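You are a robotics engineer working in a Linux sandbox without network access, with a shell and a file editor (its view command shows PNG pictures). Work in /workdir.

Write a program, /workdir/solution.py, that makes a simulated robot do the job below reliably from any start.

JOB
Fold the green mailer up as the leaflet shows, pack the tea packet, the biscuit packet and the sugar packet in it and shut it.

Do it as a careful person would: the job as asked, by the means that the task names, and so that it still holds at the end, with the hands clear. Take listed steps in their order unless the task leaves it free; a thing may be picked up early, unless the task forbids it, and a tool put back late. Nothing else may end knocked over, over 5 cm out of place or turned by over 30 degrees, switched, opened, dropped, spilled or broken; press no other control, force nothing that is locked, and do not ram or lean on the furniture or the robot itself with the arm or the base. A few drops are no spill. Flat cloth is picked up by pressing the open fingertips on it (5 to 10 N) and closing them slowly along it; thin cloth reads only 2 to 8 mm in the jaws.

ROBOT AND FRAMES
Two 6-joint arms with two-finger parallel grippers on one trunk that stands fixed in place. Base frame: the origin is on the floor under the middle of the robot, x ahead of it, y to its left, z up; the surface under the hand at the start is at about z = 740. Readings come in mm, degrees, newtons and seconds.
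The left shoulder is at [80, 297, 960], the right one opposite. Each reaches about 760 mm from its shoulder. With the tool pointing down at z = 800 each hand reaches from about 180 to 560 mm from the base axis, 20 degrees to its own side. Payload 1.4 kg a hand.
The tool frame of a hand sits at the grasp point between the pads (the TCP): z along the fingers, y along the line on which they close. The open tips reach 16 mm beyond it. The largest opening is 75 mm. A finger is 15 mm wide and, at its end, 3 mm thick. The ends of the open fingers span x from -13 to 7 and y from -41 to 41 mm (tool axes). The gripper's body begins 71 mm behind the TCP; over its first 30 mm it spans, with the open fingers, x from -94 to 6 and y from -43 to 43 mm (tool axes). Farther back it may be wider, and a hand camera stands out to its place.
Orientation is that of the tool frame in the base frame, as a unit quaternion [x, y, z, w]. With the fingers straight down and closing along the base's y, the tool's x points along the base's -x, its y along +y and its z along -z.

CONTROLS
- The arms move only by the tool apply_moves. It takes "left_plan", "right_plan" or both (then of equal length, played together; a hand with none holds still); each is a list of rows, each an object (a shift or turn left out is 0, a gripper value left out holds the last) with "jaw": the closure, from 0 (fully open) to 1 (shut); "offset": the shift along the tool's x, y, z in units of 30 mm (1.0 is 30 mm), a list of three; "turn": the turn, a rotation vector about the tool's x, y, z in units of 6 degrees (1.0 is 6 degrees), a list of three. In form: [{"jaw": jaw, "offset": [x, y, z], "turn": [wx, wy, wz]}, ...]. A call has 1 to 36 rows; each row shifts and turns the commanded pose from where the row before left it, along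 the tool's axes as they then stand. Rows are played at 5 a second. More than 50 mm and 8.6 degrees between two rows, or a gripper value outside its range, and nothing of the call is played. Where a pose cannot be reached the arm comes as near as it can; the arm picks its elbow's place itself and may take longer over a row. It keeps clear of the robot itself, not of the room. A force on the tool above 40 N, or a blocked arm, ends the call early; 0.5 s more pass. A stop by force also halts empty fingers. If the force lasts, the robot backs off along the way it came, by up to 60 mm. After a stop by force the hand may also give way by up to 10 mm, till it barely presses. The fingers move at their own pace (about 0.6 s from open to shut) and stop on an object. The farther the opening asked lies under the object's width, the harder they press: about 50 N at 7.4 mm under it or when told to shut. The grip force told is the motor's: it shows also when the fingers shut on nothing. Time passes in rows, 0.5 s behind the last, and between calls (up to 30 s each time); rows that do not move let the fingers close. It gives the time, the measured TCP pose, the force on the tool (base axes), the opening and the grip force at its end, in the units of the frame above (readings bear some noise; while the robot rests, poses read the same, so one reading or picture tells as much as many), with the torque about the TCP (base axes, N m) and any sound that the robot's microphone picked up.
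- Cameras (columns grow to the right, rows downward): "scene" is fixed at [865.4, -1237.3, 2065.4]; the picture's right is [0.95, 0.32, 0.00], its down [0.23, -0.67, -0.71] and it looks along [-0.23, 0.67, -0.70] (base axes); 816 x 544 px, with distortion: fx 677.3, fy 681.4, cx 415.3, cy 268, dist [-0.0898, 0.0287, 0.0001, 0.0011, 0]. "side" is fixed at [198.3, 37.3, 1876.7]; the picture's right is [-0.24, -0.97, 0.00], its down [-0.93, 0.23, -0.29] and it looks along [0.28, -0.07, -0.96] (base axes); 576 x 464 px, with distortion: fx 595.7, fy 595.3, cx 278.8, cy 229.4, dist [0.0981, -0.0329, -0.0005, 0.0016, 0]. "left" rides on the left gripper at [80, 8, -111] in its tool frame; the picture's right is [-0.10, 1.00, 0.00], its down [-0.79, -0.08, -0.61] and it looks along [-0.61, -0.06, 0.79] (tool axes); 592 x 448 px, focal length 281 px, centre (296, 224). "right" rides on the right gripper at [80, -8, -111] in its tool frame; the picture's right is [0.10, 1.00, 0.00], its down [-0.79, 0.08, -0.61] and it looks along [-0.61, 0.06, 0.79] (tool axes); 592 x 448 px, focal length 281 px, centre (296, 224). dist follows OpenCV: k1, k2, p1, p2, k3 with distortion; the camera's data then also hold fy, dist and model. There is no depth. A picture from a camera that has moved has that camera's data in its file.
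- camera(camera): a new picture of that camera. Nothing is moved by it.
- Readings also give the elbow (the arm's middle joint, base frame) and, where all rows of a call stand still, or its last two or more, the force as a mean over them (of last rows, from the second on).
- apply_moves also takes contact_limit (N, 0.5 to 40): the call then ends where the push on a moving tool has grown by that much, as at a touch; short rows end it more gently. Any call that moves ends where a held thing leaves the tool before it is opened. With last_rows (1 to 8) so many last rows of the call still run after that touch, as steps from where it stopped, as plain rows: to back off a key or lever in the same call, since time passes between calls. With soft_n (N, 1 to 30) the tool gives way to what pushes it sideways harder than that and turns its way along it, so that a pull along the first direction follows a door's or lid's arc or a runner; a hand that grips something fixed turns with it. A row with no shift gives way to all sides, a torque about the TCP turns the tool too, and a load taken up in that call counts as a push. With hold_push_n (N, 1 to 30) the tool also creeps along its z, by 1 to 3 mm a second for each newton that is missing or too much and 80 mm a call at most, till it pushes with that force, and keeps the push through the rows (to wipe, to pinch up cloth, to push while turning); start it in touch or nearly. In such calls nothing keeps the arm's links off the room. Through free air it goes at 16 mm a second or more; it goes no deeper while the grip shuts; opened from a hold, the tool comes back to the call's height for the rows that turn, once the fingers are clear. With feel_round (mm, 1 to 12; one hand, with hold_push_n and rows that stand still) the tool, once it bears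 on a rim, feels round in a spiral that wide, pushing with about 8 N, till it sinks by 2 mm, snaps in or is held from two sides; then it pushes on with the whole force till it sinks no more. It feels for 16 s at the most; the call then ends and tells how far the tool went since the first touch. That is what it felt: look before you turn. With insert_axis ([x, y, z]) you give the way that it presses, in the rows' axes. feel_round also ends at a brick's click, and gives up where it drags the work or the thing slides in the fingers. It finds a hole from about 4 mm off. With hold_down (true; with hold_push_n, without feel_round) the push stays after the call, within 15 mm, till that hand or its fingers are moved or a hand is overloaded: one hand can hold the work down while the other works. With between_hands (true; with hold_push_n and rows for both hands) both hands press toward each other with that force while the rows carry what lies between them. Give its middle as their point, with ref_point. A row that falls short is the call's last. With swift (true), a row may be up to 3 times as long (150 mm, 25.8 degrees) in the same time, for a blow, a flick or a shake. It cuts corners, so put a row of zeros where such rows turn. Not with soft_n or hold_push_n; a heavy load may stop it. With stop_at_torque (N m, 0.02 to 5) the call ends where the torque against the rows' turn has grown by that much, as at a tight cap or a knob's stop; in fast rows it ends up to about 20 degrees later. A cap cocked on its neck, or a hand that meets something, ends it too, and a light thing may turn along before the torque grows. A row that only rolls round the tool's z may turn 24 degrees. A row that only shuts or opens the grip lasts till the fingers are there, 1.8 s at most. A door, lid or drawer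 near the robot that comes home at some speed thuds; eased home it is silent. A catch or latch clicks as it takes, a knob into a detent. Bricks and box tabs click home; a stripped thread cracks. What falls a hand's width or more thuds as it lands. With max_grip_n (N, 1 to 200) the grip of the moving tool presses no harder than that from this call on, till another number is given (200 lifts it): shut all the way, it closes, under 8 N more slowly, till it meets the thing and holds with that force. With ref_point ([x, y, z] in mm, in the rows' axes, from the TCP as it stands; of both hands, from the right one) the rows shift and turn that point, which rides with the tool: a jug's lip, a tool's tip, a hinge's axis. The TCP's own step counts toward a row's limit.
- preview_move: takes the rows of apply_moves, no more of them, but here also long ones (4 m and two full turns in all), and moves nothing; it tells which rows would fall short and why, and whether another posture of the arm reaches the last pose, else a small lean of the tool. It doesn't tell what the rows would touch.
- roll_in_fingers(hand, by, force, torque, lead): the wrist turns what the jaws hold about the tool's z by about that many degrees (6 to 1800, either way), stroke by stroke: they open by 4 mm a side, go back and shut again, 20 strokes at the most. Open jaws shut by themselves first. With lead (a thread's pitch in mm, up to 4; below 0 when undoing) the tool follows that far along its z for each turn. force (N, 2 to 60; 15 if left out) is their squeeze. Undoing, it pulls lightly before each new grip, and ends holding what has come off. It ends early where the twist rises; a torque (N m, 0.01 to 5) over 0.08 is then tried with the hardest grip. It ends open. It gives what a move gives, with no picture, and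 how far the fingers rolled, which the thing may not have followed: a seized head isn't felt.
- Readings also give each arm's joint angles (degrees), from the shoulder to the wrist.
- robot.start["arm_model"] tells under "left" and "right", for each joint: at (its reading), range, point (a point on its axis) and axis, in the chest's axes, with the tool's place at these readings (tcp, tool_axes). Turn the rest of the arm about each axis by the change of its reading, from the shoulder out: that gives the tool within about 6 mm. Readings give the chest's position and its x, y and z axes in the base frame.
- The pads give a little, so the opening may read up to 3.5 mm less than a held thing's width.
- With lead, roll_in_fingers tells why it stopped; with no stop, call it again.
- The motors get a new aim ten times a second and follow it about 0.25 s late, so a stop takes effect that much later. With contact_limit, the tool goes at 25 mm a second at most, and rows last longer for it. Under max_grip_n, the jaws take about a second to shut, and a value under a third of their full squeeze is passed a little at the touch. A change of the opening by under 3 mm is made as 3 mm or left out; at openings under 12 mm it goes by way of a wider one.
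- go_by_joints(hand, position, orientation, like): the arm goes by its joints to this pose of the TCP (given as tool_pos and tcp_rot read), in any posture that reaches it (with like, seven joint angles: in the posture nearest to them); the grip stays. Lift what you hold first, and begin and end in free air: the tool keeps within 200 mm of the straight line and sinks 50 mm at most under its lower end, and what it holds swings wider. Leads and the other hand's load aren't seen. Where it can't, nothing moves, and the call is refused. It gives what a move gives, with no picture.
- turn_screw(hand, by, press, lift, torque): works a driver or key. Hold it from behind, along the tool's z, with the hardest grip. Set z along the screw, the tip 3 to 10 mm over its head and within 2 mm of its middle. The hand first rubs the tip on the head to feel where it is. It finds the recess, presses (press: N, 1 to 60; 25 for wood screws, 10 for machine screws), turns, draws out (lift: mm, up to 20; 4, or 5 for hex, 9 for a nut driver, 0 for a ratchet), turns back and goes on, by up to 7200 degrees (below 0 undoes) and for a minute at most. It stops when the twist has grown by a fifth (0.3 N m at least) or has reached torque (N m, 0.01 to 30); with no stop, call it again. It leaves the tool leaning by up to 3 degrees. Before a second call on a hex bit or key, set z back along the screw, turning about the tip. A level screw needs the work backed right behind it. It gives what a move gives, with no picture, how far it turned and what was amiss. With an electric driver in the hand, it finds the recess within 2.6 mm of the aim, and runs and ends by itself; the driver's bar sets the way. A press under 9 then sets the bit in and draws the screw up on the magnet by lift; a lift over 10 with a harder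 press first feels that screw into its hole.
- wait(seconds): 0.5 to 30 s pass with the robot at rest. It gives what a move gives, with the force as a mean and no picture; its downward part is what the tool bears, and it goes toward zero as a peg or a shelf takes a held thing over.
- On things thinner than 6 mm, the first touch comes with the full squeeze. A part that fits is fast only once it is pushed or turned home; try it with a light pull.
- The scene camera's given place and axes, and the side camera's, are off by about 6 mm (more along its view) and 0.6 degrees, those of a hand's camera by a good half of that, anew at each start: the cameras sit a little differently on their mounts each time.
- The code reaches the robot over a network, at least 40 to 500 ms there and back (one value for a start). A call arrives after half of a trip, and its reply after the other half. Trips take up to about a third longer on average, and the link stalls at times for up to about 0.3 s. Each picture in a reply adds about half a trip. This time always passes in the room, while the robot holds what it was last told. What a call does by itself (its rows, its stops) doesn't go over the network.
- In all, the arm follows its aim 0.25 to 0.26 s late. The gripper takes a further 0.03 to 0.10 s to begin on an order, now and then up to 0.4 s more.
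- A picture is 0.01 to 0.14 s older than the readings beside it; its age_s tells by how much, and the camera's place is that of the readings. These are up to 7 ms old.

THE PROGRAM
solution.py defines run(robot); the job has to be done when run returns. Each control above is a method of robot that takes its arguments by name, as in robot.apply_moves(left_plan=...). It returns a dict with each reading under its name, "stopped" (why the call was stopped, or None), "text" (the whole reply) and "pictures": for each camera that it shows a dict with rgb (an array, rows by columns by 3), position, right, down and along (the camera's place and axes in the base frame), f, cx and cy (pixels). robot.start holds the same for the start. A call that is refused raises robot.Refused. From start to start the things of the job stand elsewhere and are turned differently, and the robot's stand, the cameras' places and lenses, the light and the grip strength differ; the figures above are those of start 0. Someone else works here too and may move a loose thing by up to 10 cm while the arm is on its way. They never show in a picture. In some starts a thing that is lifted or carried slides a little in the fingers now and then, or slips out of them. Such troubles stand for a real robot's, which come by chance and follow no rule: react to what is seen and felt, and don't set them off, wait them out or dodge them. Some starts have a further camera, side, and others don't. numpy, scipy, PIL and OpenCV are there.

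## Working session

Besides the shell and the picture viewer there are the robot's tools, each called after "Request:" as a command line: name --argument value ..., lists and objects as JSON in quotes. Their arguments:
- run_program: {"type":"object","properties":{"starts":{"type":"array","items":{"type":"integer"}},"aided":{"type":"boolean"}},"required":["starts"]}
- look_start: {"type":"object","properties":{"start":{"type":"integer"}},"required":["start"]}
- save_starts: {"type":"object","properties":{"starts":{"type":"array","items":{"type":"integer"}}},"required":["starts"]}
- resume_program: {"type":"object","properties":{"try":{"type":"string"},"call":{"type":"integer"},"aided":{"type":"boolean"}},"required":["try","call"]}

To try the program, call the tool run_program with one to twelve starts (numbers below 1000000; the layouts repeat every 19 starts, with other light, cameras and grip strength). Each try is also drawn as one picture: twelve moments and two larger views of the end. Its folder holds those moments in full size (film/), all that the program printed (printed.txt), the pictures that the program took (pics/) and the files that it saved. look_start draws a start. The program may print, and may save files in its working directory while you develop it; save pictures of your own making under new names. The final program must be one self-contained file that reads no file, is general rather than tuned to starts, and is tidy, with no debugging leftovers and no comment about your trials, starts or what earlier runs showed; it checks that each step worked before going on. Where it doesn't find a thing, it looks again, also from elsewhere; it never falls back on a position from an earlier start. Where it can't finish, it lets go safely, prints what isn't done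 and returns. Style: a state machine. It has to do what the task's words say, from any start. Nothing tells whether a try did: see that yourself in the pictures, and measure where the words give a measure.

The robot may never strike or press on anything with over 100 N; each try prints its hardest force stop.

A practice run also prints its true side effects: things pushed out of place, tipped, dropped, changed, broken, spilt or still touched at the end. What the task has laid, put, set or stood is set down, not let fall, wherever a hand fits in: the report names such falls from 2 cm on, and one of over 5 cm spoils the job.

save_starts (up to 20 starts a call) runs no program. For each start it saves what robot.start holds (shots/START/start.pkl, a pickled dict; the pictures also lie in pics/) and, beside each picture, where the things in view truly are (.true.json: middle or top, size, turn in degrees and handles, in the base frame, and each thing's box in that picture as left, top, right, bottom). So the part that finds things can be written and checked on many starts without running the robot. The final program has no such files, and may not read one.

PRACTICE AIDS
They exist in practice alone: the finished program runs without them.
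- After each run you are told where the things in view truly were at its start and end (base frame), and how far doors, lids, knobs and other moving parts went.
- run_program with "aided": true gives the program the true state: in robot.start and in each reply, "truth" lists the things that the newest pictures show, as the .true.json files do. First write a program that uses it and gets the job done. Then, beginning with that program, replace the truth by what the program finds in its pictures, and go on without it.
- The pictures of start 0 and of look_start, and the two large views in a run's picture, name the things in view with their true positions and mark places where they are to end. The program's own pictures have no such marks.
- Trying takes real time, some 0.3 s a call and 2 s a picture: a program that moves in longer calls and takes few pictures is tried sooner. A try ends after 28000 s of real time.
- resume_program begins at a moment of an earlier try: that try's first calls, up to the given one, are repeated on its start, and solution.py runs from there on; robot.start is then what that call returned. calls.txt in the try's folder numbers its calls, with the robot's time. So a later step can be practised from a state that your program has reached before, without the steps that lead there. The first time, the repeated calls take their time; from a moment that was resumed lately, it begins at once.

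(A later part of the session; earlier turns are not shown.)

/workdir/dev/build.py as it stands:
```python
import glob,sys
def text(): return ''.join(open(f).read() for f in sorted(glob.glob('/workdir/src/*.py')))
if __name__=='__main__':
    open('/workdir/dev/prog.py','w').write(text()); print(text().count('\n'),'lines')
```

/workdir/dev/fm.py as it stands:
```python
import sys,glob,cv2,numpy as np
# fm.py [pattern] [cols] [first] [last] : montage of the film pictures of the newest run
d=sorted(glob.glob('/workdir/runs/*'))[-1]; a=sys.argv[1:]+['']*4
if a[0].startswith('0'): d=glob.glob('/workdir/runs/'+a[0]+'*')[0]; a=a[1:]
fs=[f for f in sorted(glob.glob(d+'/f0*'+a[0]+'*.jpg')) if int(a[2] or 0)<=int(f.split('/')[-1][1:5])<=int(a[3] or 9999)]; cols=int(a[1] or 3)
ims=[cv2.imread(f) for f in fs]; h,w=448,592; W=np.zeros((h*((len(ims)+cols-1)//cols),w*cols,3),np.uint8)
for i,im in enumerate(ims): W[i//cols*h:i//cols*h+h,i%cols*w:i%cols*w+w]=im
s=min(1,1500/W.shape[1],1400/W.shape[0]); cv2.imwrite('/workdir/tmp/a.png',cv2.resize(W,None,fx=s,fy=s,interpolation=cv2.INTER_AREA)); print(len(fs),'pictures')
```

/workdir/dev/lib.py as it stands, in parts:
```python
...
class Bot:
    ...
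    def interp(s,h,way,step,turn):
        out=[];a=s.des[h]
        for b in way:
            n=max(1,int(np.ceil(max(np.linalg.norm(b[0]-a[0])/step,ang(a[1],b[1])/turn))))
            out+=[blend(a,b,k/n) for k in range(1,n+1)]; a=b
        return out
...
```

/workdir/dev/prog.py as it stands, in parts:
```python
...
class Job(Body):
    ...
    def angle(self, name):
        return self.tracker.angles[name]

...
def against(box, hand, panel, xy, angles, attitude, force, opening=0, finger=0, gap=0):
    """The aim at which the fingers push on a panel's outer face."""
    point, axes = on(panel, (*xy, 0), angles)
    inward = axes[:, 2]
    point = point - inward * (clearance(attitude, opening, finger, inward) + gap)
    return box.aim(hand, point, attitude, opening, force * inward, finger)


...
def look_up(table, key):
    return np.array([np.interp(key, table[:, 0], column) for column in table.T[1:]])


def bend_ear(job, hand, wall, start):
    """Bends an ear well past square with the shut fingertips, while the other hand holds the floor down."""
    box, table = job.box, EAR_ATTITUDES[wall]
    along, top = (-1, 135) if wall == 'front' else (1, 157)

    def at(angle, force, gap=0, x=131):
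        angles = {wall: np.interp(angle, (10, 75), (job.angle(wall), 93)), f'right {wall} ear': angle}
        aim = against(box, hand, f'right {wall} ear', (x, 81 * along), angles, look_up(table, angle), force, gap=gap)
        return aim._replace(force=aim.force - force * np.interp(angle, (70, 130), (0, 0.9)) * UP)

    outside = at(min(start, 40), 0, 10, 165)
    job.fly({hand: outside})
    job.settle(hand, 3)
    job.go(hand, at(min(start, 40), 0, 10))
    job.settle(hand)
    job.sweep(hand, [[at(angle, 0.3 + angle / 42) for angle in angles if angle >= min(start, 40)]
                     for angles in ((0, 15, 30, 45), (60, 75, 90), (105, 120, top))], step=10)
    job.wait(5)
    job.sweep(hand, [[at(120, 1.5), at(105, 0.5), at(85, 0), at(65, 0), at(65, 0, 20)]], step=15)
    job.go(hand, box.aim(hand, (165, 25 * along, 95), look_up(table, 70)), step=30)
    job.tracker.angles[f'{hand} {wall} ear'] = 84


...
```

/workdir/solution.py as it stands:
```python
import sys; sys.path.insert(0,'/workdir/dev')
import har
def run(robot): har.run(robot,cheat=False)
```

```bash
cd /workdir; sed -n 1,200p src/a_base.py
```

```text
"""Folds the green mailer from its flat blank, packs the three packets in it and shuts it.

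Units are mm, degrees and newtons. The mailer's own frame has its origin under the middle of the floor,
X to the right, Y toward the lid and Z up. Motions are written for the right hand and mirrored for the left.
"""
from collections import namedtuple
from contextlib import suppress
from copy import deepcopy

import cv2
import numpy as np
from scipy.linalg import block_diag
from scipy.optimize import least_squares
from scipy.spatial.transform import Rotation

L, R = HANDS = ('left', 'right')
OTHER = {L: R, R: L}
SIDE = {L: 1, R: -1}
TABLE = 740.0
NONE = np.zeros(3)
UP = np.array([0, 0, 1.0])


# ---------------------------------------------------------------- geometry

def cs(degrees):
    return np.cos(np.radians(degrees))


def sn(degrees):
    return np.sin(np.radians(degrees))


def norm(v):
    return np.linalg.norm(v, axis=-1)


def wrap(degrees, period=360):
    return (degrees + period / 2) % period - period / 2


def turned(vector):
    """The rotation matrix of a rotation vector in degrees."""
    return cv2.Rodrigues(np.radians(np.asarray(vector, float)))[0]


def turn_between(a, b):
    """The rotation vector, in a's axes and in degrees, that turns a into b."""
    return np.degrees(Rotation.from_matrix(a.T @ b).as_rotvec())


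def rx(degrees):
    return turned([degrees, 0, 0])


def ry(degrees):
    return turned([0, degrees, 0])


def rz(degrees):
    return turned([0, 0, degrees])


# ---------------------------------------------------------------- kinematics of an arm

UPPER_ARM, FOREARM, FOREARM_BEND, WRIST = 264.0, 252.3, 13.75, 73.9
WRIST_TO_TCP = np.array([44.0, 0, 166.4])
LOWEST = np.array([-148, -88, 2, -88, 2, -118.0])
HIGHEST = np.array([173, 118, 175, 88, 178, 118.0])
TIP = np.array([0.5, 0, 15.0])
GIVE = np.degrees(1 / np.array([80, 80, 80, 20, 17, 10.0]))  # degrees per N m, in the joints' servos
FLEX = np.array([0.04, 0.04, 0.11, 0.42, 0.2, 0.8])          # degrees per N m, behind the encoders
STICK = np.array([0.38, 0.35, 0.3, 0.6, 0.65, 0.6])          # degrees by which friction holds a joint back
RUB = np.array([0.115, 0.115, 0.115, 0.4, 0.8, 0.8])         # the same per N m of load
DRAG = np.array([0, 0, 0, 0.6, 0.1, 0.3])                    # share of a row by which a moving joint trails
JOINTS, BASE, LENS_SHIFT, LENS_TURN = slice(0, 6), slice(6, 9), slice(9, 12), slice(12, 15)  # an arm's errors
ARM_SPREAD = np.array([0.7, 1, 0.7, 2.2, 1.5, 2.2, 12, 12, 6, 4, 4, 4, 0.5, 0.5, 0.5])

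Chain = namedtuple('Chain', 'p R pivots axes')


def shoulder(hand):
    return np.array([60.0, 300.0 * SIDE[hand], 960.0])


def forward(hand, q):
    """The TCP's pose, and a point on each joint's axis with that axis."""
    side = SIDE[hand]
    base = rz(-side * q[0])
    upper, fore, wrist = (base @ ry(a) for a in np.cumsum(q[1:4]))
    first = shoulder(hand) + base @ [20, 0, 0]
    elbow = first + upper @ [0, 0, UPPER_ARM]
    bend = elbow + fore @ [-FOREARM * sn(FOREARM_BEND), 0, FOREARM * cs(FOREARM_BEND)]
    centre = bend + wrist @ [0, 0, WRIST]
    axes = wrist @ rx(-side * (q[4] - 90)) @ rz(-side * q[5])
    return Chain(centre + axes @ WRIST_TO_TCP, axes, np.array([shoulder(hand), first, elbow, bend, centre, centre]),
                 np.array([-side * UP, base[:, 1], base[:, 1], base[:, 1], -side * wrist[:, 0], -side * axes[:, 2]]))


def inverse(hand, p, axes):
    """The joint angles for a TCP pose, and the degrees left to the nearest limit (below 0: out of reach)."""
    side = SIDE[hand]
    centre = p - axes @ WRIST_TO_TCP - shoulder(hand)
    bearing = np.degrees(np.arctan2(centre[1], centre[0]))
    local = rz(-bearing) @ axes
    pitch = np.degrees(np.arctan2(local[0, 2], local[2, 2])) % 360
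    swing = -np.degrees(np.arcsin(np.clip(local[1, 2], -1, 1)))
    rest = (ry(pitch) @ rx(swing)).T @ local
    out, high = np.hypot(*centre[:2]) - 20 - WRIST * sn(pitch), centre[2] - WRIST * cs(pitch)
    stretch = (out ** 2 + high ** 2 - UPPER_ARM ** 2 - FOREARM ** 2) / (2 * UPPER_ARM * FOREARM)
    elbow = np.degrees(np.arccos(np.clip(stretch, -1, 1)))
    lift = np.degrees(np.arctan2(out, high) - np.arctan2(FOREARM * sn(elbow), UPPER_ARM + FOREARM * cs(elbow)))
    q = np.array([-side * bearing, lift, elbow + FOREARM_BEND, pitch - lift - elbow - FOREARM_BEND,
                  90 - side * swing, -side * np.degrees(np.arctan2(rest[1, 0], rest[0, 0]))])
    return q, min((q - LOWEST).min(), (HIGHEST - q).min(), elbow - 15 - 100 * max(0, stretch - 1))


def moments(chain, point, force):
    """The torque (N m) about each joint of a force at a point."""
    return (np.cross(point - chain.pivots, force) * chain.axes).sum(-1) / 1000


def arm_weight(chain):
    """The torque (N m) of the links' weight about each joint."""
    pivots = chain.pivots
    centres = np.array([pivots[1:3].mean(0), pivots[2:4].mean(0), *pivots[3:5], chain.p + chain.R @ [-30, 0, -110]])
    borne = np.array([1.2, 0.8, 0.5, 0.4, 1.0])[:, None] * (np.arange(6) <= np.array([1, 2, 2, 3, 5])[:, None])
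    return (borne * moments(chain, centres[:, None], -9.8 * UP)).sum(0)


def true_chain(hand, q, errors, force=NONE, contact=TIP):
    """The arm as it truly stands at these readings, given its errors and the force that the hand exerts."""
    chain = forward(hand, q)
    load = arm_weight(chain) - moments(chain, chain.p + chain.R @ contact, force)
    chain = forward(hand, q + errors[JOINTS] + FLEX * load)
    return chain._replace(p=chain.p + errors[BASE], pivots=chain.pivots + errors[BASE])


# ---------------------------------------------------------------- aims

# TCP pose, opening, the force that the hand is to exert, and the point in the tool frame at which that acts.
Aim = namedtuple('Aim', 'p R w force contact', defaults=[TIP])


def tool(tilt, azimuth, roll):
    """Tool axes: fingers down, rolled, leant toward -X by tilt, and that lean swung about Z."""
    return rz(azimuth) @ ry(tilt) @ rz(roll) @ np.diag([1.0, -1, -1])


def axes_of(attitude):
    return tool(*attitude) if np.ndim(attitude) == 1 else attitude


def fingertip(aim):
    return aim.p + aim.R @ TIP


def blend(a, b, share):
    axes = a.R @ turned(turn_between(a.R, b.R) * share)
    tip = fingertip(a) + (fingertip(b) - fingertip(a)) * share
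    return Aim(tip - axes @ TIP, axes, *(x + (y - x) * share for x, y in zip(a[2:], b[2:])))


def raised(aim, height):
    return aim._replace(p=aim.p + height * UP, force=NONE)


def clearance(attitude, opening=0, finger=0, toward=-UP):
    """How far the fingers' ends stand out in a direction beyond the point that is aimed."""
    across = (0, 2 * finger) if finger and opening > 5 else (-opening / 2 - 2, opening / 2 + 2)
    return max(axes_of(attitude) @ ([x, y, 16] - TIP) @ toward for x in (-4.5, 6.5) for y in across)


class Frame:
    """A place in the room. Its aims are mirrored in X for the left hand."""

    def __init__(self, origin, axes):
        self.origin, self.axes = np.array(origin, float), axes

    @property
    def yaw(self):
        return np.degrees(np.arctan2(self.axes[1, 0], self.axes[0, 0]))

    def to_room(self, xyz):
        return self.origin + np.asarray(xyz, float) @ self.axes.T

    def from_room(self, point):
        return (point - self.origin) @ self.axes

    def aim(self, hand, xyz, attitude, opening=0, force=NONE, finger=0):
        """Puts the point between the fingertips, or with finger (1 or -1) the tip of one finger, at xyz."""
        flip = -SIDE[hand]
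        mirror = self.axes @ np.diag([flip, 1.0, 1])
        axes = mirror @ axes_of(attitude) @ np.diag([1.0, flip, 1])
        point = TIP + [0, flip * finger * opening / 2, 0]
        return Aim(self.origin + mirror @ xyz - axes @ point, axes, opening, mirror @ force)

    def tip_of(self, hand, aim, finger=0):
        flip = -SIDE[hand]
        return self.from_room(aim.p + aim.R @ (TIP + [0, flip * finger * aim.w / 2, 0])) * [flip, 1, 1]
```

```bash
cd /workdir; sed -n 200,300p src/a_base.py; grep -n "def sweep" -A32 dev/prog.py; grep -n "def go" -A45 dev/prog.py | head -120
```

```text
        return self.from_room(aim.p + aim.R @ (TIP + [0, flip * finger * aim.w / 2, 0])) * [flip, 1, 1]


def on_table(x, y, yaw):
    return Frame([x, y, TABLE], rz(yaw))


ROOM = on_table(0, 0, -90)


# ---------------------------------------------------------------- the mailer and the packets

CARD = 3.0
UPRIGHT = 90.5  # the back wall's angle where it leans on the side walls
Panel = namedtuple('Panel', 'parent pivot axis outline')


def cut_blank():
    """The panels as they lie in the flat blank, each with the crease that joins it to its parent."""
    def whole(half):
        return np.array(half + [(-x, y) for x, y in half[::-1]], float)

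    panels = {
        'floor': Panel(None, None, None, whole([(93.3, -59), (93.3, 59)])),
        'front': Panel('floor', (0, -59), (-1, 0), whole([(90, -131), (90, -59)])),
        'back': Panel('floor', (0, 59), (1, 0), whole([(90, 59), (90, 132)])),
        'lid': Panel('back', (0, 132), (1, 0), whole([(82, 132), (82, 246.5)])),
        'tuck': Panel('lid', (0, 246.5), (1, 0),
                      whole([(77, 246.5), (77, 294), (75.5, 301.5), (71, 308), (64.5, 312.5), (57, 314)]))}
    sides = (
        ('outer', 'floor', [(93.3, -60), (166.5, -60), (166.5, 60), (93.3, 60)]),
        ('rim', 'outer', [(166.5, -56), (173, -56), (173, 56), (166.5, 56)]),
        ('inner', 'rim', [(173, -56), (245, -53.5), (245, 53.5), (173, 56)]),
        ('front ear', 'front', [(90, -129), (119.5, -128), (144, -114.5), (144, -68), (139, -63), (90, -62.5)]),
        ('back ear', 'back', [(90, 62.5), (139, 63), (144, 68), (144, 114.5), (119.5, 128), (90, 129)]),
        ('wing', 'lid', [(82, 135), (92, 137), (101, 140.5), (112, 146.5), (122, 154), (131, 163.5), (146, 183),
                         (146, 217.5), (82, 240)]))
    for hand in HANDS:
        flip = -SIDE[hand]
        for name, parent, outline in sides:
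            panels[f'{hand} {name}'] = Panel(parent if parent in panels else f'{hand} {parent}',
                                             (flip * outline[0][0], 0), (0, -flip),
                                             np.array(outline, float)[::flip] * [flip, 1])
    return panels


PANELS = cut_blank()
CREASES = list(PANELS)[1:]
PACKETS = {'tea': (92, 54, 17), 'biscuit': (88, 48, 16), 'sugar': (72, 38, 16)}


def fold(angles, box=Frame(NONE, np.eye(3))):
    """For each panel, the frame that takes its points from the flat blank to where these crease angles put them."""
    frames = {'floor': box}
    for name in CREASES:
        panel, angle = PANELS[name], angles.get(name, 0)
        frames[name] = parent = frames[panel.parent]
        if angle:
            turn, pivot = turned(angle * np.array([*panel.axis, 0])), np.array([*panel.pivot, CARD / 2])
            frames[name] = Frame(parent.to_room(pivot - turn @ pivot), parent.axes @ turn)
    return frames
887:    def sweep(self, hand, ways, step=12, share=0.8):
888-        """Pushes along ways while the other hand, which holds the mailer, pushes against that."""
889-        other = OTHER[hand]
890-        hold = self.goal(other)
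891-        for way in ways:
892-            count = max(1, int(sum(np.ceil(norm(b.p - a.p) / step) for a, b in zip([self.goal(hand)] + way, way))))
893-            forces = np.linspace(self.goal(other).force, hold.force * UP - share * way[-1].force * [1, 1, 0], count + 1)
894-            self.move({hand: way, other: [hold._replace(force=force) for force in forces[1:]]}, step=step)
895-
896-
897-# ---------------------------------------------------------------- finding a way through free air
898-
899-# Balls (x, y, z, radius) in the tool frame that cover a finger of the shut hand, and the hand's body and camera.
900-FINGER_BALLS = np.array([(1, 1, 12, 5), (-6, 3, -4, 10), (-14, 6, -22, 16), (-10, 10, -45, 17), (-42, 10, -47, 17),
901-                         (-76, 10, -54, 17)], float)
902-BODY_BALLS = np.array([(x, y, -80, 27) for x in (-72, -44, -16) for y in (-23, 23)] +
903-                      [(-44, 0, -125, 31), (-44, 0, -165, 31), (86, 0, -120, 33), (35, 0, -132, 18)], float)
904-BERTH = 22
905-
906-
907-def from_trunk(points):
908-    beyond = points[:, ::2] - [153, 870]
909-    return norm(beyond.clip(0)) + beyond.max(1).clip(None, 0)
910-
911-
912-def balls(hand, aim):
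913-    """The centres and radii of balls that cover the hand and forearm, and the degrees left to a joint's limit."""
914-    q, margin = inverse(hand, aim.p, aim.R)
915-    chain = forward(hand, q)
916-    elbow, bend, centre = chain.pivots[2:5]
917-    finger = FINGER_BALLS + [0, aim.w / 2, 0, 0]
918-    held = np.vstack([finger, finger * [1, -1, 1, 1], BODY_BALLS])
919-    arm = np.vstack([np.linspace(elbow, bend, 6)[2:], centre + np.outer((0, 35, 70), SIDE[hand] * chain.axes[4])])
795:    def goal(self, hand):
796-        return self.arm[hand].goal
797-
798-    def wait(self, seconds):
799-        self.take(self.robot.wait(seconds=seconds))
800-
801:    def go(self, hand, way, **settings):
802-        self.move({hand: way}, **settings)
803-
804-    def move(self, ways, step=25, turn=6, hold=0, again=2, **options):
805-        """Takes each hand through its aims. After a stop by force it tries to go on; else it raises Halt."""
806-        paths, commands = {}, {}
807-        for hand, way in ways.items():
808-            arm = self.arm[hand]
809-            aims = [arm.goal] + ([way] if isinstance(way, Aim) else way)
810-            paths[hand] = [aim for a, b in zip(aims, aims[1:]) for aim in between(a, b, step, turn)]
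811-            commands[hand] = arm.commands(arm.goal, paths[hand])
812-            arm.goal = aims[-1]
813-        why = self.play(commands, hold, options)
814-        if not why:
815-            return
816-        held = {hand: self.goal(hand) for hand in HANDS if hand not in ways}
817-        self.regain(HANDS)
818-        if not again or not ('passed its limit' in why or 'left the tool' in why):
819-            raise Halt(why)
820-        if held:
821-            self.move(held, again=0)
822-        rest = {hand: path[np.argmin([norm(aim.p - self.goal(hand).p) + norm(aim.force) / 2 for aim in path]):]
823-                for hand, path in paths.items()}
824-        self.move(rest, step, turn, hold, again - 1, **options)
825-
826-    def play(self, commands, hold=0, options=None):
827-        """Sends commanded poses as rows. Gives the reason if they were cut short."""
828-        poses, self.working = {hand: [self.arm[hand].sent] for hand in commands}, next(iter(commands))
829-        for k in range(max(map(len, commands.values())) + hold):
830-            pairs = {hand: (poses[hand][-1], aims[min(k, len(aims) - 1)]) for hand, aims in commands.items()}
831-            count = int(np.ceil(max(max(norm(b.p - a.p) / 48, norm(turn_between(a.R, b.R)) / 8.4, 1)
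832-                                    for a, b in pairs.values())))
833-            for hand, (a, b) in pairs.items():
834-                poses[hand] += [blend(a, b, (i + 1) / count) for i in range(count)]
835-        for first in range(0, max(map(len, poses.values())) - 1, 36):
836-            part = {hand: aims[first:first + 37] for hand, aims in poses.items()}
837-            plans = {f'{hand}_plan': list(map(row, aims, aims[1:])) for hand, aims in part.items()}
838-            reply = self.take(self.robot.apply_moves(**plans, **(options or {})))
839-            for hand, aims in part.items():
840-                self.arm[hand].sent = aims[-1]
841-            if reply['stopped'] or 'hand out of reach' in reply['text']:
842-                return reply['stopped'] or 'a pose was out of reach'
843-        return None
844-
845-    def regain(self, hands):
846-        """After a stop the commanded pose is unknown: sets it anew to where each hand stands."""
```

```bash
cd /workdir; cat dev/sol.sh; sed -n 1,200p dev/har.py
```

```text
#!/bin/bash
python3 /workdir/dev/build.py
printf "import sys; sys.path.insert(0,'/workdir/dev')\nimport har\ndef run(robot): har.run(robot,$1)\n" > /workdir/solution.py
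import sys,re,glob,pickle,inspect,copy,time,traceback,numpy as np
sys.path.insert(0,'/workdir/dev')
import prog as P
from prog import *
np.set_printoptions(precision=1,suppress=True,linewidth=220)
NAMES={'front wall':'front','back wall':'back','lid':'lid','front ear':'front ear','back ear':'back ear','outer wall':'outer','inner wall':'inner','wall top':'rim','lid wing':'wing'}
def short(n): return ''.join(w[0] for w in n.split()[:-1]).upper()+n.split()[-1][:4]
class Proxy:
    def __init__(s,robot):
        s.robot=robot; s.start=robot.start; s.Refused=robot.Refused; s.n=0; s.ang={}; s.when={}; s.box=None; s.pk={}; s.shown={}; s.t=0; s.last=robot.start; s.take(robot.start)
    def take(s,r):
        s.t=r.get('t',s.t)
        for t in r.get('truth') or []:
            if t['name']=='green mailer': s.box=(*t['centre'],t['yaw'],t['tilt'])
            elif t['name'].endswith('packet') and 'centre' in t: s.pk[t['name'].split()[0]]=(*t['centre'],t['yaw'],t['tilt'])
            elif 'now' in t:
                w=t['name'].split()[2:]; side=w[0]+' ' if w[0] in HANDS else ''; n=side+NAMES.get(' '.join(w[1:] if side else w),'tuck')
                s.ang[n]=t['now']; s.when[n]=s.n
    def __getattr__(s,name):
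        def call(**k):
            s.n+=1; r=getattr(s.robot,name)(**k); s.take(r)
            if name!='camera':
                s.last=r
                extra=[l for l in r['text'].split('\n') if l.strip() and not re.match(r'(stops so far|t:|left_|right_|chest|left joints|right joints|truth)',l)]
                if extra: print(f'    ! {s.n}',' | '.join(extra)[:220])
            return r
        return call
    def changes(s):
        out=[]
        for k,v in s.ang.items():
            if abs(v-s.shown.get(k,0))>1.2: out.append(f'{short(k)}={v:.0f}'); s.shown[k]=v
        for k,v in [('box',s.box)]+list(s.pk.items()):
            if v and np.abs(wrap(np.array(v)-s.shown.get(k,0))).max()>1.5: out.append(f'{k}({",".join(f"{x:.0f}" for x in v)})'); s.shown[k]=np.array(v)
        return ' '.join(out)
def where():
    f=[f for f in inspect.stack(0)[2:8] if f.filename.endswith('prog.py') and f.function not in('go','advance','move','sweep','fly')]
    return '<'.join(f'{x.function}:{x.lineno}' for x in f[:2])
def draw(job,v):
    im=np.ascontiguousarray(v.picture['rgb']).copy()
    if not v.hand:
        c=v.project(job.box.to_room([0,30,30])).astype(int); c=np.clip(c,[148,112],[668,432])
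        return cv2.resize(im[c[1]-112:c[1]+112,c[0]-148:c[0]+148],None,fx=2,fy=2,interpolation=cv2.INTER_CUBIC)
    a=job.arm[v.hand]; ch=true_chain(v.hand,v.q,a.errors,a.goal.force); pl,ax=mount(v.hand)
    v.eye=ch.p+ch.R@(pl+a.errors[LENS_SHIFT]); v.axes=ch.R@turned(a.errors[LENS_TURN])@ax
    e=Shape(job.box,{**job.tracker.angles,**job.robot.ang}).edges(v)
    for p in e.pixel: cv2.circle(im,tuple(np.round(p).astype(int).tolist()),1,(255,0,0),-1)
    for sd in (1,-1):
        for x in (-4.5,6.5): cv2.circle(im,tuple(np.round(v.project(ch.p+ch.R@[x,sd*a.w/2,16])).astype(int).tolist()),1,(0,255,255),-1)
    return im
class HJob(Job):
    cheat=False; film=(); cams=('scene',)
    def move(s,ways,*a,**k):
        try: super().move(ways,*a,**k)
        finally: s.log(ways)
    def log(s,hands,tag=''):
        r=s.robot; w=where(); txt=''
        for h in hands:
            a=s.arm[h]; fl=[-SIDE[h],1,1]; bx=s.box if s.tracker.box else ROOM
            txt+=f' {h[0]} at{np.round(bx.tip_of(h,a.here(*a.goal[3:]))).astype(int)} e{np.round(s.miss(h)@bx.axes*fl).astype(int)} F{np.round(np.array(r.last[h+"_force"])@bx.axes*fl).astype(int)} w{a.w:.1f} g{r.last[h+"_grasp_force"]:.0f}'
        print(f'   {r.n} {w}{tag}',re.sub(r'\[ +','[',re.sub(' +',' ',txt)),'|',r.changes())
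        if any(f in w for f in s.film):
            ims=[]
            for cam in s.cams:
                v=Job.view(s,cam); im=draw(s,v); cv2.putText(im,f'{r.n} {w[:40]}',(5,20),0,.6,(255,255,0),2); cv2.imwrite(f'f{r.n:04d}_{cam}.jpg',im[...,::-1])
    def wait(s,t):
        super().wait(t); c=s.robot.changes()
        if c or t>1: print(f'   {s.robot.n} wait {t} w{s.arm[L].w:.1f},{s.arm[R].w:.1f} |',c)
    def view(s,cam):
        v=super().view(cam); r=s.robot
        pickle.dump(dict(pic=v.picture,cam=cam,w=s.arm[cam].w if cam in HANDS else 0,ang=dict(r.ang),box=r.box,pk=dict(r.pk),errors=s.tracker.errors,goal=s.goal(cam) if cam in HANDS else 0,where=where()),open(f'v{r.n:04d}.pkl','wb')); v.n=r.n
        return v
    def look(s,*a,**k):
        r=s.robot; s.tracker.angles.update(s.expected); prior=copy.deepcopy(s.tracker); choices=s.choices; t0=time.process_time(); n0=r.n
        try: return super().look(*a,**k)
        finally:
            pickle.dump(dict(prior=prior,choices=choices,post=s.tracker,first=n0,last=r.n,ang=dict(r.ang),when=dict(r.when),box=r.box),open(f'look{r.n:04d}.pkl','wb'))
            s.compare(f'LOOK {time.process_time()-t0:.1f}s')
            if s.cheat: s.tracker.angles.update({k:v for k,v in r.ang.items() if r.when[k]>=r.n-1})
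    def compare(s,tag):
        r=s.robot; t=s.tracker
        if not r.box: return print(' ',tag,r.n,f'conf {t.confirmed:.2f}',s.box.origin[:2],round(s.box.yaw),' '.join(f'{short(k)}={v:.0f}' for k,v in t.angles.items() if abs(v)>6))
        print(' ',tag,r.n,f'conf {t.confirmed:.2f} box',r.box,'err',s.box.origin[:2]-r.box[:2],f'{wrap(s.box.yaw-r.box[3]):.1f} |',
              ' '.join(f'{short(k)}{"" if r.when.get(k,-9)>=r.n-1 else "?"}={r.ang.get(k,0):.0f}'+(f'({v-r.ang.get(k,0):+.0f})' if abs(v-r.ang.get(k,0))>2.5 else '') for k,v in t.angles.items() if abs(v)>6 or abs(r.ang.get(k,0))>6))
    def calibrate(s,views):
        ok=super().calibrate(views); s.compare("CAL"); print("   errors",s.tracker.errors[0],s.tracker.errors[1]); return ok
_note=P.note_packets
def note(job,views,names):
    _note(job,views,names); pk=job.robot.pk
    print('   packets',' '.join(n+(f'{job.packets[n].centre[:2]}'+(f' err{job.packets[n].centre[:2]-pk[n][:2]} {wrap(job.packets[n].yaw-pk[n][3],180):.0f}' if n in pk else '') if n in job.packets else ' LOST') for n in names))
P.note_packets=note
def run(robot,stop=None,resume=None,cheat=False,film=(),steps=999,first=None,prep=None,cams=('scene',)):
    sys.stdout=open('log.txt','w',buffering=1); r=Proxy(robot); job=HJob(r); state=survey; job.cheat=cheat; job.film=film; job.cams=cams
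    if resume:
        d=pickle.load(open(glob.glob(f'/workdir/runs/{resume[0]}*/s{resume[1]:04d}.pkl')[0],'rb'))
        job.__dict__.update(d['job']); r.__dict__.update(d['proxy']); state=getattr(P,first or d['state'])
    if prep: prep(job)
    try:
        while state and steps:
            if job.choices is not None and (state.__name__==stop or steps==1 and 0): job.look()
            pickle.dump(dict(job={k:v for k,v in job.__dict__.items() if k not in('robot','cheat','film','cams')},state=state.__name__,proxy={k:r.__dict__[k] for k in('n','ang','when','box','pk','shown')}),open(f's{r.n:04d}.pkl','wb'))
            print(f'STATE {state.__name__} call {r.n} t {r.t:.0f} clock {time.strftime("%H:%M:%S")}')
            if state.__name__==stop: break
            state=advance(job,state); steps-=1
        if not steps and job.choices is not None: job.look()
    except (GiveUp,Halt,robot.Refused) as e: print('GIVEUP',state.__name__,repr(e))
    except Exception: traceback.print_exc(file=sys.stdout)
    print('END',r.n,f't {r.t:.0f}',time.strftime("%H:%M:%S"),job.tries)
def old(j):
    if not hasattr(j,'locked'): j.locked=[]
    if not hasattr(j.tracker,'fixed'): j.tracker.fixed=set()
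def failonce(j):
    old(j); seat=P.seat_side; n=[0]
    def fake(job,hand):
        n[0]+=1
        if n[0]>2: return seat(job,hand)
        if n[0]==1:
            job.go(hand, [astride(job, hand, opening, 20) for opening in (52, 52, 47, 42, 37, 32)], hold=2)
            job.go(hand, raised(astride(job, hand, 32, 0), 2))
            job.go(hand, raised(astride(job, hand, 16, 0), 2), hold=4)
    P.seat_side=fake
def lidfail(j):
    n=[0]; low=P.lower_lid; aim=P.lid_aim
    def fake_aim(box,lid,*a):
        if n[0]==1 and lid==48 : raise Halt('fake 1')
        return aim(box,lid,*a)
    def fake(job,t,l):
        n[0]+=1; low(job,t,l)
        if n[0]==2: raise Halt('fake 2')
    P.lower_lid=fake; P.lid_aim=fake_aim
```

```bash
cd /workdir; dev/sol.sh "resume=('097_start88',224),steps=1,film=('bend_ear',),cams=('left','right')"; cat solution.py; grep -n "fold the" -B2 -A2 dev/prog.py | head -40; sed -n 1,30p runs/097_start88/calls.txt | head -5; grep -nE "^ *(22[2-6]) " runs/097_start88/calls.txt | cut -c1-150
```

```text
2018 lines
import sys; sys.path.insert(0,'/workdir/dev')
import har
def run(robot): har.run(robot,resume=('097_start88',224),steps=1,film=('bend_ear',),cams=('left','right'))
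1867-def loose_ears(job, hand):
1868-    """The ears that stand out over a flat side wall and would jam it, each with its angle."""
1869:    least = 79 - 4 * max(0, job.tries.get(f'fold the {hand} ears in', 0) - 1)
1870-    angles = {wall: job.angle(f'{hand} {wall} ear') for wall in ('front', 'back')}
1871-    return {wall: angle for wall, angle in angles.items() if angle < least and job.angle(f'{hand} outer') < 28}
--
1876-        todo = loose_ears(job, hand)
1877-        if todo and not out_of_place(job, 20, 8):
1878:            job.attempt(f'fold the {hand} ears in', 5)
1879-            job.expect({f'{hand} {wall} ear': 84 for wall in todo}, either('back', 60, 100), either('front', 60, 100),
1880-                       *[either(f'{hand} {wall} ear', -40, 130) for wall in ('front', 'back')])
--
1945-    for hand in (R, L):
1946-        start = job.angle(f'{hand} wing')
1947:        if start > 94 - 2 * job.tries.get(f'fold the {hand} wing in', 0):
1948-            continue
1949-        if not out_of_place(job, 12, 5):
1950:            job.attempt(f'fold the {hand} wing in', 3)
1951-            job.expect({f'{hand} wing': 97}, either('lid', -24, 30), either(f'{hand} wing', -40, 130))
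1952-            bend_wing(job, hand, start)
--
1960-        return lid
1961-    if not out_of_place(job, 14, 6):
1962:        job.attempt('fold the tuck', 3)
1963-        job.expect({'tuck': 52}, either('lid', -24, 30), either('tuck', 0, 110))
1964-        bend_tuck(job, start)
1 3.6 s apply_moves
2 3.7 s camera
3 3.9 s camera
4 6.3 s apply_moves
5 6.5 s camera
222:222 450.1 s wait
223:223 452.9 s apply_moves
224:224 454.6 s apply_moves
225:225 460.3 s apply_moves
226:226 460.4 s camera
```

Request:
resume_program --try "097_start88" --call 224 --aided true

```text
start 88: the program ran to its end; ended at 533 s after 64 calls; force stops 0; side effects: none; picture: runs/098_start88/film.png
truly, at the start (base frame, mm): green mailer middle [408.0, 50.0, 741.0], turned -90.0 degrees; tea packet middle [303.0, 476.0, 748.0], turned 45.0 degrees; green mailer inside top [412.0, 50.0, 743.0], turned -90.0 degrees; biscuit packet middle [433.0, 354.0, 748.0], turned -27.0 degrees; sugar packet middle [297.0, -202.0, 748.0], turned -116.0 degrees; green mailer right front ear middle [314.0, -67.0, 741.0], turned to -0.0 degrees (shut 90.0, open 0.0); green mailer front wall middle [313.0, 49.0, 741.0], turned to -0.0 degrees (shut 90.0, open 0.0); green mailer right outer wall middle [408.0, -80.0, 741.0], turned to -0.0 degrees (shut 90.0, open 0.0); green mailer right wall top middle [408.0, -120.0, 741.0], turned to 0.0 degrees (shut 90.0, open 0.0); green mailer left inner wall middle [407.0, 259.0, 741.0], turned to 0.0 degrees (shut 90.0, open 0.0); green mailer left front ear middle [313.0, 166.0, 741.0], turned to -0.0 degrees (shut 90.0, open 0.0); green mailer right inner wall middle [408.0, -159.0, 741.0], turned to 0.0 degrees (shut 90.0, open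 0.0); green mailer left wall top middle [407.0, 220.0, 741.0], turned to 0.0 degrees (shut 90.0, open 0.0); green mailer left outer wall middle [407.0, 180.0, 741.0], turned to -0.0 degrees (shut 90.0, open 0.0); green mailer right back ear middle [502.0, -66.0, 741.0], turned to 0.0 degrees (shut 90.0, open 0.0); green mailer back wall middle [503.0, 50.0, 741.0], turned to -0.0 degrees (shut 90.0, open 0.0)
truly, at the end (base frame, mm): green mailer middle [420.0, 6.0, 741.0], turned -91.0 degrees; tea packet middle [362.0, 487.0, 748.0], turned 0.0 degrees; green mailer inside top [424.0, 6.0, 743.0], turned -91.0 degrees; biscuit packet middle [517.0, 446.0, 748.0], turned 0.0 degrees; sugar packet middle [365.0, -410.0, 748.0], turned 180.0 degrees; green mailer left front ear middle [385.0, 97.0, 779.0], turned to 87.2 degrees (shut 90.0, open 0.0); green mailer right front ear middle [383.0, -85.0, 779.0], turned to 86.8 degrees (shut 90.0, open 0.0); green mailer right inner wall middle [418.0, -203.0, 742.0], turned to 0.0 degrees (shut 90.0, open 0.0); green mailer right wall top middle [419.0, -164.0, 742.0], turned to -0.0 degrees (shut 90.0, open 0.0); green mailer left wall top middle [422.0, 176.0, 742.0], turned to -0.1 degrees (shut 90.0, open 0.0); green mailer left inner wall middle [422.0, 215.0, 742.0], turned to -0.1 degrees (shut 90.0, open 0.0); green mailer left outer wall middle [421.0, 136.0, 742.0], turned to 0.1 degrees (shut 90.0, open 0.0); green mailer right outer wall middle [419.0, -124.0, 742.0], turned to 0.0 degrees (shut 90.0, open 0.0); green mailer left back ear middle [477.0, 108.0, 784.0], turned to 61.7 degrees (shut 90.0, open 0.0); green mailer right back ear middle [473.0, -84.0, 785.0], turned to 91.5 degrees (shut 90.0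, open 0.0); green mailer front wall middle [358.0, 6.0, 778.0], turned to 84.4 degrees (shut 90.0, open 0.0)
truly, parts that move: green mailer right front ear turns from 90 (shut) to 0 (open) degrees: -0 at the start, -29.3 to 148.5 on the way, 86.8 at the end; green mailer front wall turns from 90 (shut) to 0 (open) degrees: -0 at the start, -0 to 147.3 on the way, 84.4 at the end; green mailer right outer wall turns from 90 (shut) to 0 (open) degrees: -0 at the start, -0.5 to 0.4 on the way, 0 at the end; green mailer right wall top turns from 90 (shut) to 0 (open) degrees: 0 at the start, 0 to 0 on the way, -0 at the end; green mailer left inner wall turns from 90 (shut) to 0 (open) degrees: 0 at the start, -0.1 to 0 on the way, -0.1 at the end; green mailer left front ear turns from 90 (shut) to 0 (open) degrees: -0 at the start, -28 to 148.9 on the way, 87.2 at the end; green mailer right inner wall turns from 90 (shut) to 0 (open) degrees: 0 at the start, 0 to 0 on the way, 0 at the end; green mailer left wall top turns from 90 (shut) to 0 (open) degrees: 0 at the start, -0.1 to 0 on the way, -0.1 at the end
```

```bash
cd /workdir; cut -c1-200 runs/098_start88/log.txt | tail -22; ls runs/098_start88/ | grep "^f0"; python3 dev/fm.py 098 'f*' 4 270 290
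```

```text
   229 press:1278<ears:1882  r at[18 20 95] e[-2 0 -2] F[3 -3 1] w0.0 g44 | 
   230 press:1279<ears:1882  r at[17 22 8] e[-3 2 3] F[1 -2 4] w0.0 g44 | box(420,6,741,-91,0)
   231 press:1280<ears:1882  r at[13 22 8] e[-7 2 2] F[0 -1 23] w0.0 g43 | 
   232 bend_ear:1503<ears:1884  l at[158 -89 20] e[-1 5 0] F[2 0 2] w0.0 g40 | 
   237 bend_ear:1505<ears:1884  l at[124 -87 18] e[-3 -1 -3] F[1 0 2] w0.0 g40 | 
   242 bend_ear:1507<ears:1884  l at[118 -40 18] e[-3 -7 -6] F[-1 -3 1] w0.0 g40 r at[12 23 9] e[-8 3 3] F[1 -1 23] w0.0 g43 | LFear=40
   245 bend_ear:1507<ears:1884  l at[93 -21 16] e[-3 -4 -5] F[1 -2 1] w0.0 g40 r at[11 25 10] e[-9 5 4] F[4 -3 24] w0.0 g44 | fron=88 LFear=92
   248 bend_ear:1507<ears:1884  l at[63 -33 12] e[-4 -10 -10] F[1 2 -2] w0.0 g41 r at[13 25 10] e[-7 5 3] F[3 -7 21] w0.0 g43 | fron=85 LFear=148
   251 wait 5 w0.0,0.0 | 
   252 bend_ear:1510<ears:1884  l at[128 -32 20] e[-2 -1 -3] F[-1 3 -3] w0.0 g40 r at[14 24 9] e[-6 4 3] F[1 -2 22] w0.0 g44 | LFear=87
   255 bend_ear:1511<ears:1884  l at[163 -25 94] e[-2 0 -1] F[0 0 -1] w0.0 g40 | 
   258 bend_ear:1503<ears:1884  l at[154 92 5] e[-5 -5 -9] F[0 -1 1] w0.0 g40 | 
   264 bend_ear:1505<ears:1884  l at[127 90 14] e[1 1 -3] F[1 3 -2] w0.0 g40 | LBear=-11
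   270 bend_ear:1507<ears:1884  l at[123 42 21] e[-1 4 -5] F[1 5 -2] w0.0 g40 r at[13 27 11] e[-7 7 4] F[2 -4 24] w0.0 g44 | back=85 LBear=41
   273 bend_ear:1507<ears:1884  l at[90 14 19] e[-6 -3 -3] F[1 1 2] w0.0 g40 r at[10 26 11] e[-10 6 5] F[3 -2 24] w0.0 g44 | LBear=95
   276 bend_ear:1507<ears:1884  l at[58 32 7] e[4 -5 -15] F[2 -5 4] w0.0 g40 r at[12 23 9] e[-8 3 2] F[2 1 23] w0.0 g43 | back=52 LBear=108
   279 wait 5 w0.0,0.0 | LBear=110
   280 bend_ear:1510<ears:1884  l at[130 31 18] e[-1 -3 -5] F[-1 -3 2] w0.0 g40 r at[13 27 11] e[-7 7 4] F[1 -5 23] w0.0 g44 | back=61 LBear=62
   283 bend_ear:1511<ears:1884  l at[164 25 93] e[-1 0 -2] F[0 3 0] w0.0 g40 | 
   286 views_from:1024<fits:1038  l at[181 -99 199] e[-1 -3 -1] F[1 0 -2] w0.0 g40 r at[199 -91 198] e[1 1 -2] F[0 3 1] w0.0 g44 | 
  LOOK 1.0s 288 conf 0.96 box (420.0, 6.0, 741.0, -91.0, 0) err [-4.5 -0.1] 0.2 | fron=84 back?=61 lid?=-11 LFear=87 LBear=62 RFear=87 RBear=92 Rwing?=-8
END 288 t 533 01:10:53 {'find the flat mailer': 1, 'put the tea packet aside': 1, 'put the biscuit packet aside': 1, 'put the sugar packet aside': 1, 'move the blank into place': 2, 'measure the arms 
f0233_left.jpg
f0234_right.jpg
f0238_left.jpg
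f0239_right.jpg
f0243_left.jpg
f0244_right.jpg
f0246_left.jpg
f0247_right.jpg
f0249_left.jpg
f0250_right.jpg
f0253_left.jpg
f0254_right.jpg
f0256_left.jpg
f0257_right.jpg
f0259_left.jpg
f0260_right.jpg
f0265_left.jpg
f0266_right.jpg
f0271_left.jpg
f0272_right.jpg
f0274_left.jpg
f0275_right.jpg
f0277_left.jpg
f0278_right.jpg
f0281_left.jpg
f0282_right.jpg
f0284_left.jpg
f0285_right.jpg
5 pictures
```

```bash
cd /workdir; python3 -c "
import cv2,numpy as np
f=lambda n:cv2.imread('runs/098_start88/'+n)
a=np.hstack([f('f0274_left.jpg'),f('f0275_right.jpg')]);b=np.hstack([f('f0277_left.jpg'),f('f0278_right.jpg')])
cv2.imwrite('tmp/a.png',np.vstack([a,b]))"
```

```text
(no output)
```

View /workdir/tmp/a.png

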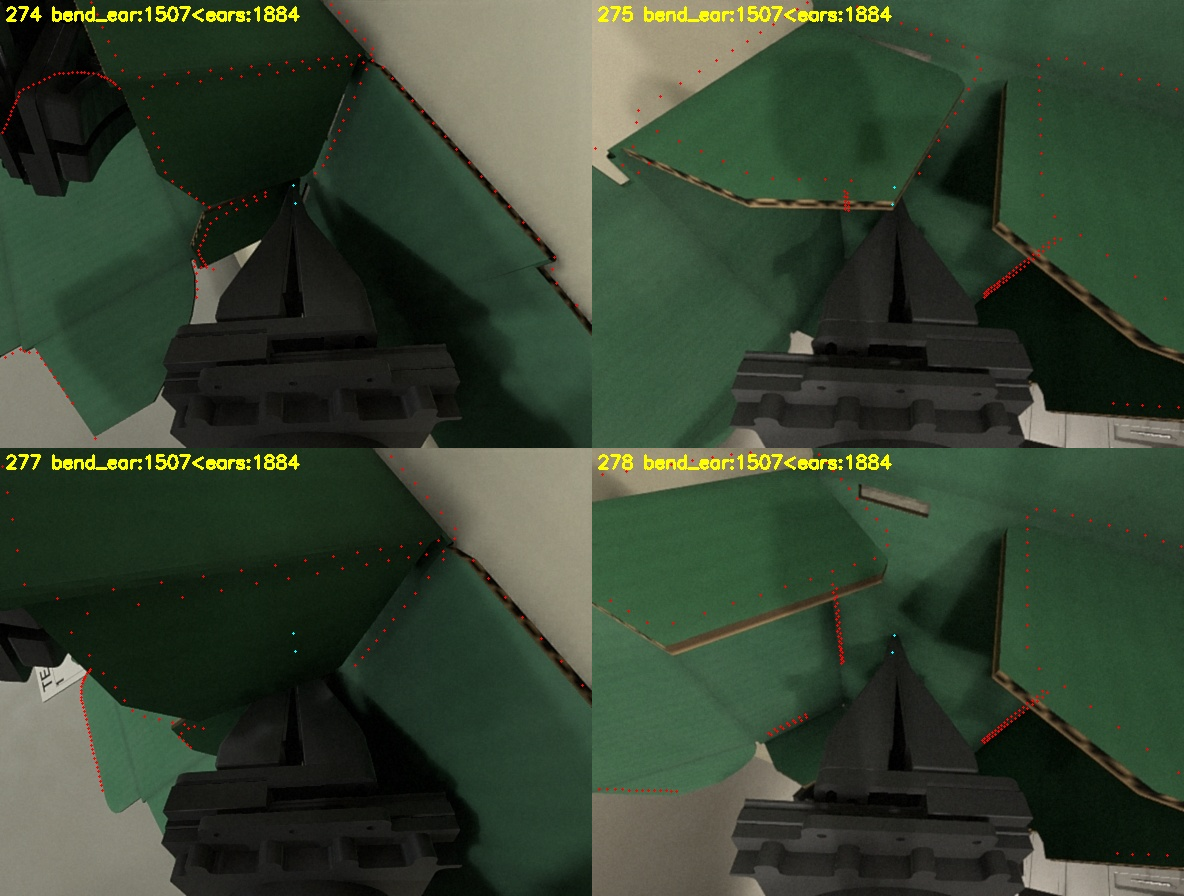

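```bash
cd /workdir; cat > /tmp/e1.py <<'EOF'
import sys; sys.path.insert(0,'/workdir/dev'); from ed import *
sub(E,'''    along, top = (-1, 135) if wall == 'front' else (1, 157)

    def at(angle, force, gap=0, x=131):
        angles = {wall: np.interp(angle, (10, 75), (job.angle(wall), 93)), f'right {wall} ear': angle}
        aim = against(box, hand, f'right {wall} ear', (x, 81 * along), angles, look_up(table, angle), force, gap=gap)
''','''    along, top, reach = (-1, 135, 131) if wall == 'front' else (1, 154, 129)
    lean = job.angle(wall)

    def at(angle, force, gap=0, x=reach):
        angles = {wall: np.interp(angle, (10, 75), (lean, min(lean + 11, 93))), f'right {wall} ear': angle}
        aim = against(box, hand, f'right {wall} ear', (x, 81 * along), angles, look_up(table, angle), force, gap=gap)
''')
EOF
python3 /tmp/e1.py; dev/sol.sh "resume=('097_start88',224),steps=1,film=('bend_ear',),cams=('left',)"; grep -h LOOK runs/09[57]*/log.txt | grep -E "RFear\??=8" | grep -vE "Lout|Rout" | grep -oE "back\??=[0-9]+(\([-+0-9]+\))?" | sort | uniq -c
```

```text
2019 lines
      1 back=43(-11)
      2 back?=30
      1 back?=34(+7)
      1 back?=48
      1 back?=61
      3 back?=72
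      5 back?=73
     10 back?=74
      9 back?=75
     10 back?=76
      2 back?=77
      5 back?=78
      2 back?=79
      1 back?=80
```

Request:
resume_program --try "097_start88" --call 224 --aided true

```text
start 88: the program ran to its end; ended at 531 s after 50 calls; force stops 0; side effects: none; picture: runs/099_start88/film.png
truly, at the start (base frame, mm): green mailer middle [408.0, 50.0, 741.0], turned -90.0 degrees; tea packet middle [303.0, 476.0, 748.0], turned 45.0 degrees; green mailer inside top [412.0, 50.0, 743.0], turned -90.0 degrees; biscuit packet middle [433.0, 354.0, 748.0], turned -27.0 degrees; sugar packet middle [297.0, -202.0, 748.0], turned -116.0 degrees; green mailer right front ear middle [314.0, -67.0, 741.0], turned to -0.0 degrees (shut 90.0, open 0.0); green mailer front wall middle [313.0, 49.0, 741.0], turned to -0.0 degrees (shut 90.0, open 0.0); green mailer right outer wall middle [408.0, -80.0, 741.0], turned to -0.0 degrees (shut 90.0, open 0.0); green mailer right wall top middle [408.0, -120.0, 741.0], turned to 0.0 degrees (shut 90.0, open 0.0); green mailer left inner wall middle [407.0, 259.0, 741.0], turned to 0.0 degrees (shut 90.0, open 0.0); green mailer left front ear middle [313.0, 166.0, 741.0], turned to -0.0 degrees (shut 90.0, open 0.0); green mailer right inner wall middle [408.0, -159.0, 741.0], turned to 0.0 degrees (shut 90.0, open 0.0); green mailer left wall top middle [407.0, 220.0, 741.0], turned to 0.0 degrees (shut 90.0, open 0.0); green mailer left outer wall middle [407.0, 180.0, 741.0], turned to -0.0 degrees (shut 90.0, open 0.0); green mailer right back ear middle [502.0, -66.0, 741.0], turned to 0.0 degrees (shut 90.0, open 0.0); green mailer back wall middle [503.0, 50.0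, 741.0], turned to -0.0 degrees (shut 90.0, open 0.0)
truly, at the end (base frame, mm): green mailer middle [420.0, 6.0, 741.0], turned -90.0 degrees; tea packet middle [362.0, 487.0, 748.0], turned 0.0 degrees; green mailer inside top [424.0, 6.0, 743.0], turned -90.0 degrees; biscuit packet middle [517.0, 446.0, 748.0], turned 0.0 degrees; sugar packet middle [365.0, -410.0, 748.0], turned 180.0 degrees; green mailer left front ear middle [385.0, 97.0, 779.0], turned to 88.0 degrees (shut 90.0, open 0.0); green mailer right front ear middle [384.0, -85.0, 779.0], turned to 86.8 degrees (shut 90.0, open 0.0); green mailer right inner wall middle [419.0, -203.0, 742.0], turned to 0.0 degrees (shut 90.0, open 0.0); green mailer right wall top middle [419.0, -164.0, 742.0], turned to -0.0 degrees (shut 90.0, open 0.0); green mailer left lid wing middle [519.0, 114.0, 865.0], turned to 0.2 degrees (shut 90.0, open 0.0); green mailer left wall top middle [422.0, 175.0, 742.0], turned to -0.1 degrees (shut 90.0, open 0.0); green mailer right lid wing middle [520.0, -104.0, 864.0], turned to -8.0 degrees (shut 90.0, open 0.0); green mailer left inner wall middle [422.0, 215.0, 742.0], turned to -0.1 degrees (shut 90.0, open 0.0); green mailer right outer wall middle [419.0, -124.0, 742.0], turned to 0.0 degrees (shut 90.0, open 0.0); green mailer left outer wall middle [421.0, 136.0, 742.0], turned to 0.1 degrees (shut 90.0, open 0.0); green mailer left back ear middle [462.0, 95.0, 782.0], turned to 90.3 degrees (shut 90.0, open 0.0)
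truly, parts that move: green mailer right front ear turns from 90 (shut) to 0 (open) degrees: -0 at the start, -0 to 86.9 on the way, 86.8 at the end; green mailer front wall turns from 90 (shut) to 0 (open) degrees: -0 at the start, -0 to 88.3 on the way, 84.8 at the end; green mailer right outer wall turns from 90 (shut) to 0 (open) degrees: -0 at the start, -0 to -0 on the way, 0 at the end; green mailer right wall top turns from 90 (shut) to 0 (open) degrees: 0 at the start, 0 to 0 on the way, -0 at the end; green mailer left inner wall turns from 90 (shut) to 0 (open) degrees: 0 at the start, -0.1 to 0 on the way, -0.1 at the end; green mailer left front ear turns from 90 (shut) to 0 (open) degrees: -0 at the start, -12.5 to 150.4 on the way, 88 at the end; green mailer right inner wall turns from 90 (shut) to 0 (open) degrees: 0 at the start, 0 to 0 on the way, 0 at the end; green mailer left wall top turns from 90 (shut) to 0 (open) degrees: 0 at the start, -0.1 to 0 on the way, -0.1 at the end
```

```bash
cd /workdir; cut -c1-200 runs/099_start88/log.txt | tail -12; ls runs/099_start88/ | grep "^f0" | tr '\n' ' '
```

```text
   249 bend_ear:1512<ears:1885  l at[163 -24 95] e[-2 1 0] F[0 0 -1] w0.0 g40 | 
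   251 bend_ear:1504<ears:1885  l at[155 92 5] e[-4 -6 -9] F[1 -2 2] w0.0 g40 | 
   256 bend_ear:1506<ears:1885  l at[126 90 13] e[2 1 -3] F[1 4 -2] w0.0 g40 | LBear=-10
   261 bend_ear:1508<ears:1885  l at[123 45 21] e[0 4 -5] F[0 4 -2] w0.0 g40 r at[14 27 11] e[-6 7 4] F[1 -4 24] w0.0 g44 | back=87 LBear=38
   263 bend_ear:1508<ears:1885  l at[90 17 23] e[-6 -4 -3] F[1 1 2] w0.0 g40 r at[12 26 11] e[-8 6 4] F[3 -2 24] w0.0 g43 | back=84 LBear=95
   265 bend_ear:1508<ears:1885  l at[60 38 12] e[3 0 -13] F[2 -3 3] w0.0 g40 r at[13 23 9] e[-7 3 3] F[1 0 24] w0.0 g44 | back=78 LBear=152
   267 wait 5 w0.0,0.0 | LBear=154
   268 bend_ear:1511<ears:1885  l at[129 36 21] e[-2 -2 -4] F[-1 -4 2] w0.0 g40 r at[14 27 10] e[-6 7 4] F[1 -3 24] w0.0 g44 | LBear=90
   270 bend_ear:1512<ears:1885  l at[163 24 94] e[-2 -1 -1] F[-1 3 -1] w0.0 g40 | 
   272 views_from:1024<fits:1038  l at[181 -100 201] e[-1 -3 1] F[1 -2 -2] w0.0 g40 r at[199 -91 198] e[1 1 -2] F[-1 2 1] w0.0 g44 | 
  LOOK 1.0s 274 conf 0.96 box (420.0, 6.0, 741.0, -90.0, 0) err [-4.4 -0.6] -0.7 | fron?=85 back?=78 lid?=-11 LFear=88 LBear=90 RFear=87 RBear?=92 Rwing=-8
END 274 t 531 01:15:01 {'find the flat mailer': 1, 'put the tea packet aside': 1, 'put the biscuit packet aside': 1, 'put the sugar packet aside': 1, 'move the blank into place': 2, 'measure the arms 
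f0233_left.jpg f0237_left.jpg f0241_left.jpg f0243_left.jpg f0245_left.jpg f0248_left.jpg f0250_left.jpg f0252_left.jpg f0257_left.jpg f0262_left.jpg f0264_left.jpg f0266_left.jpg f0269_left.jpg f0271_left.jpg 
```

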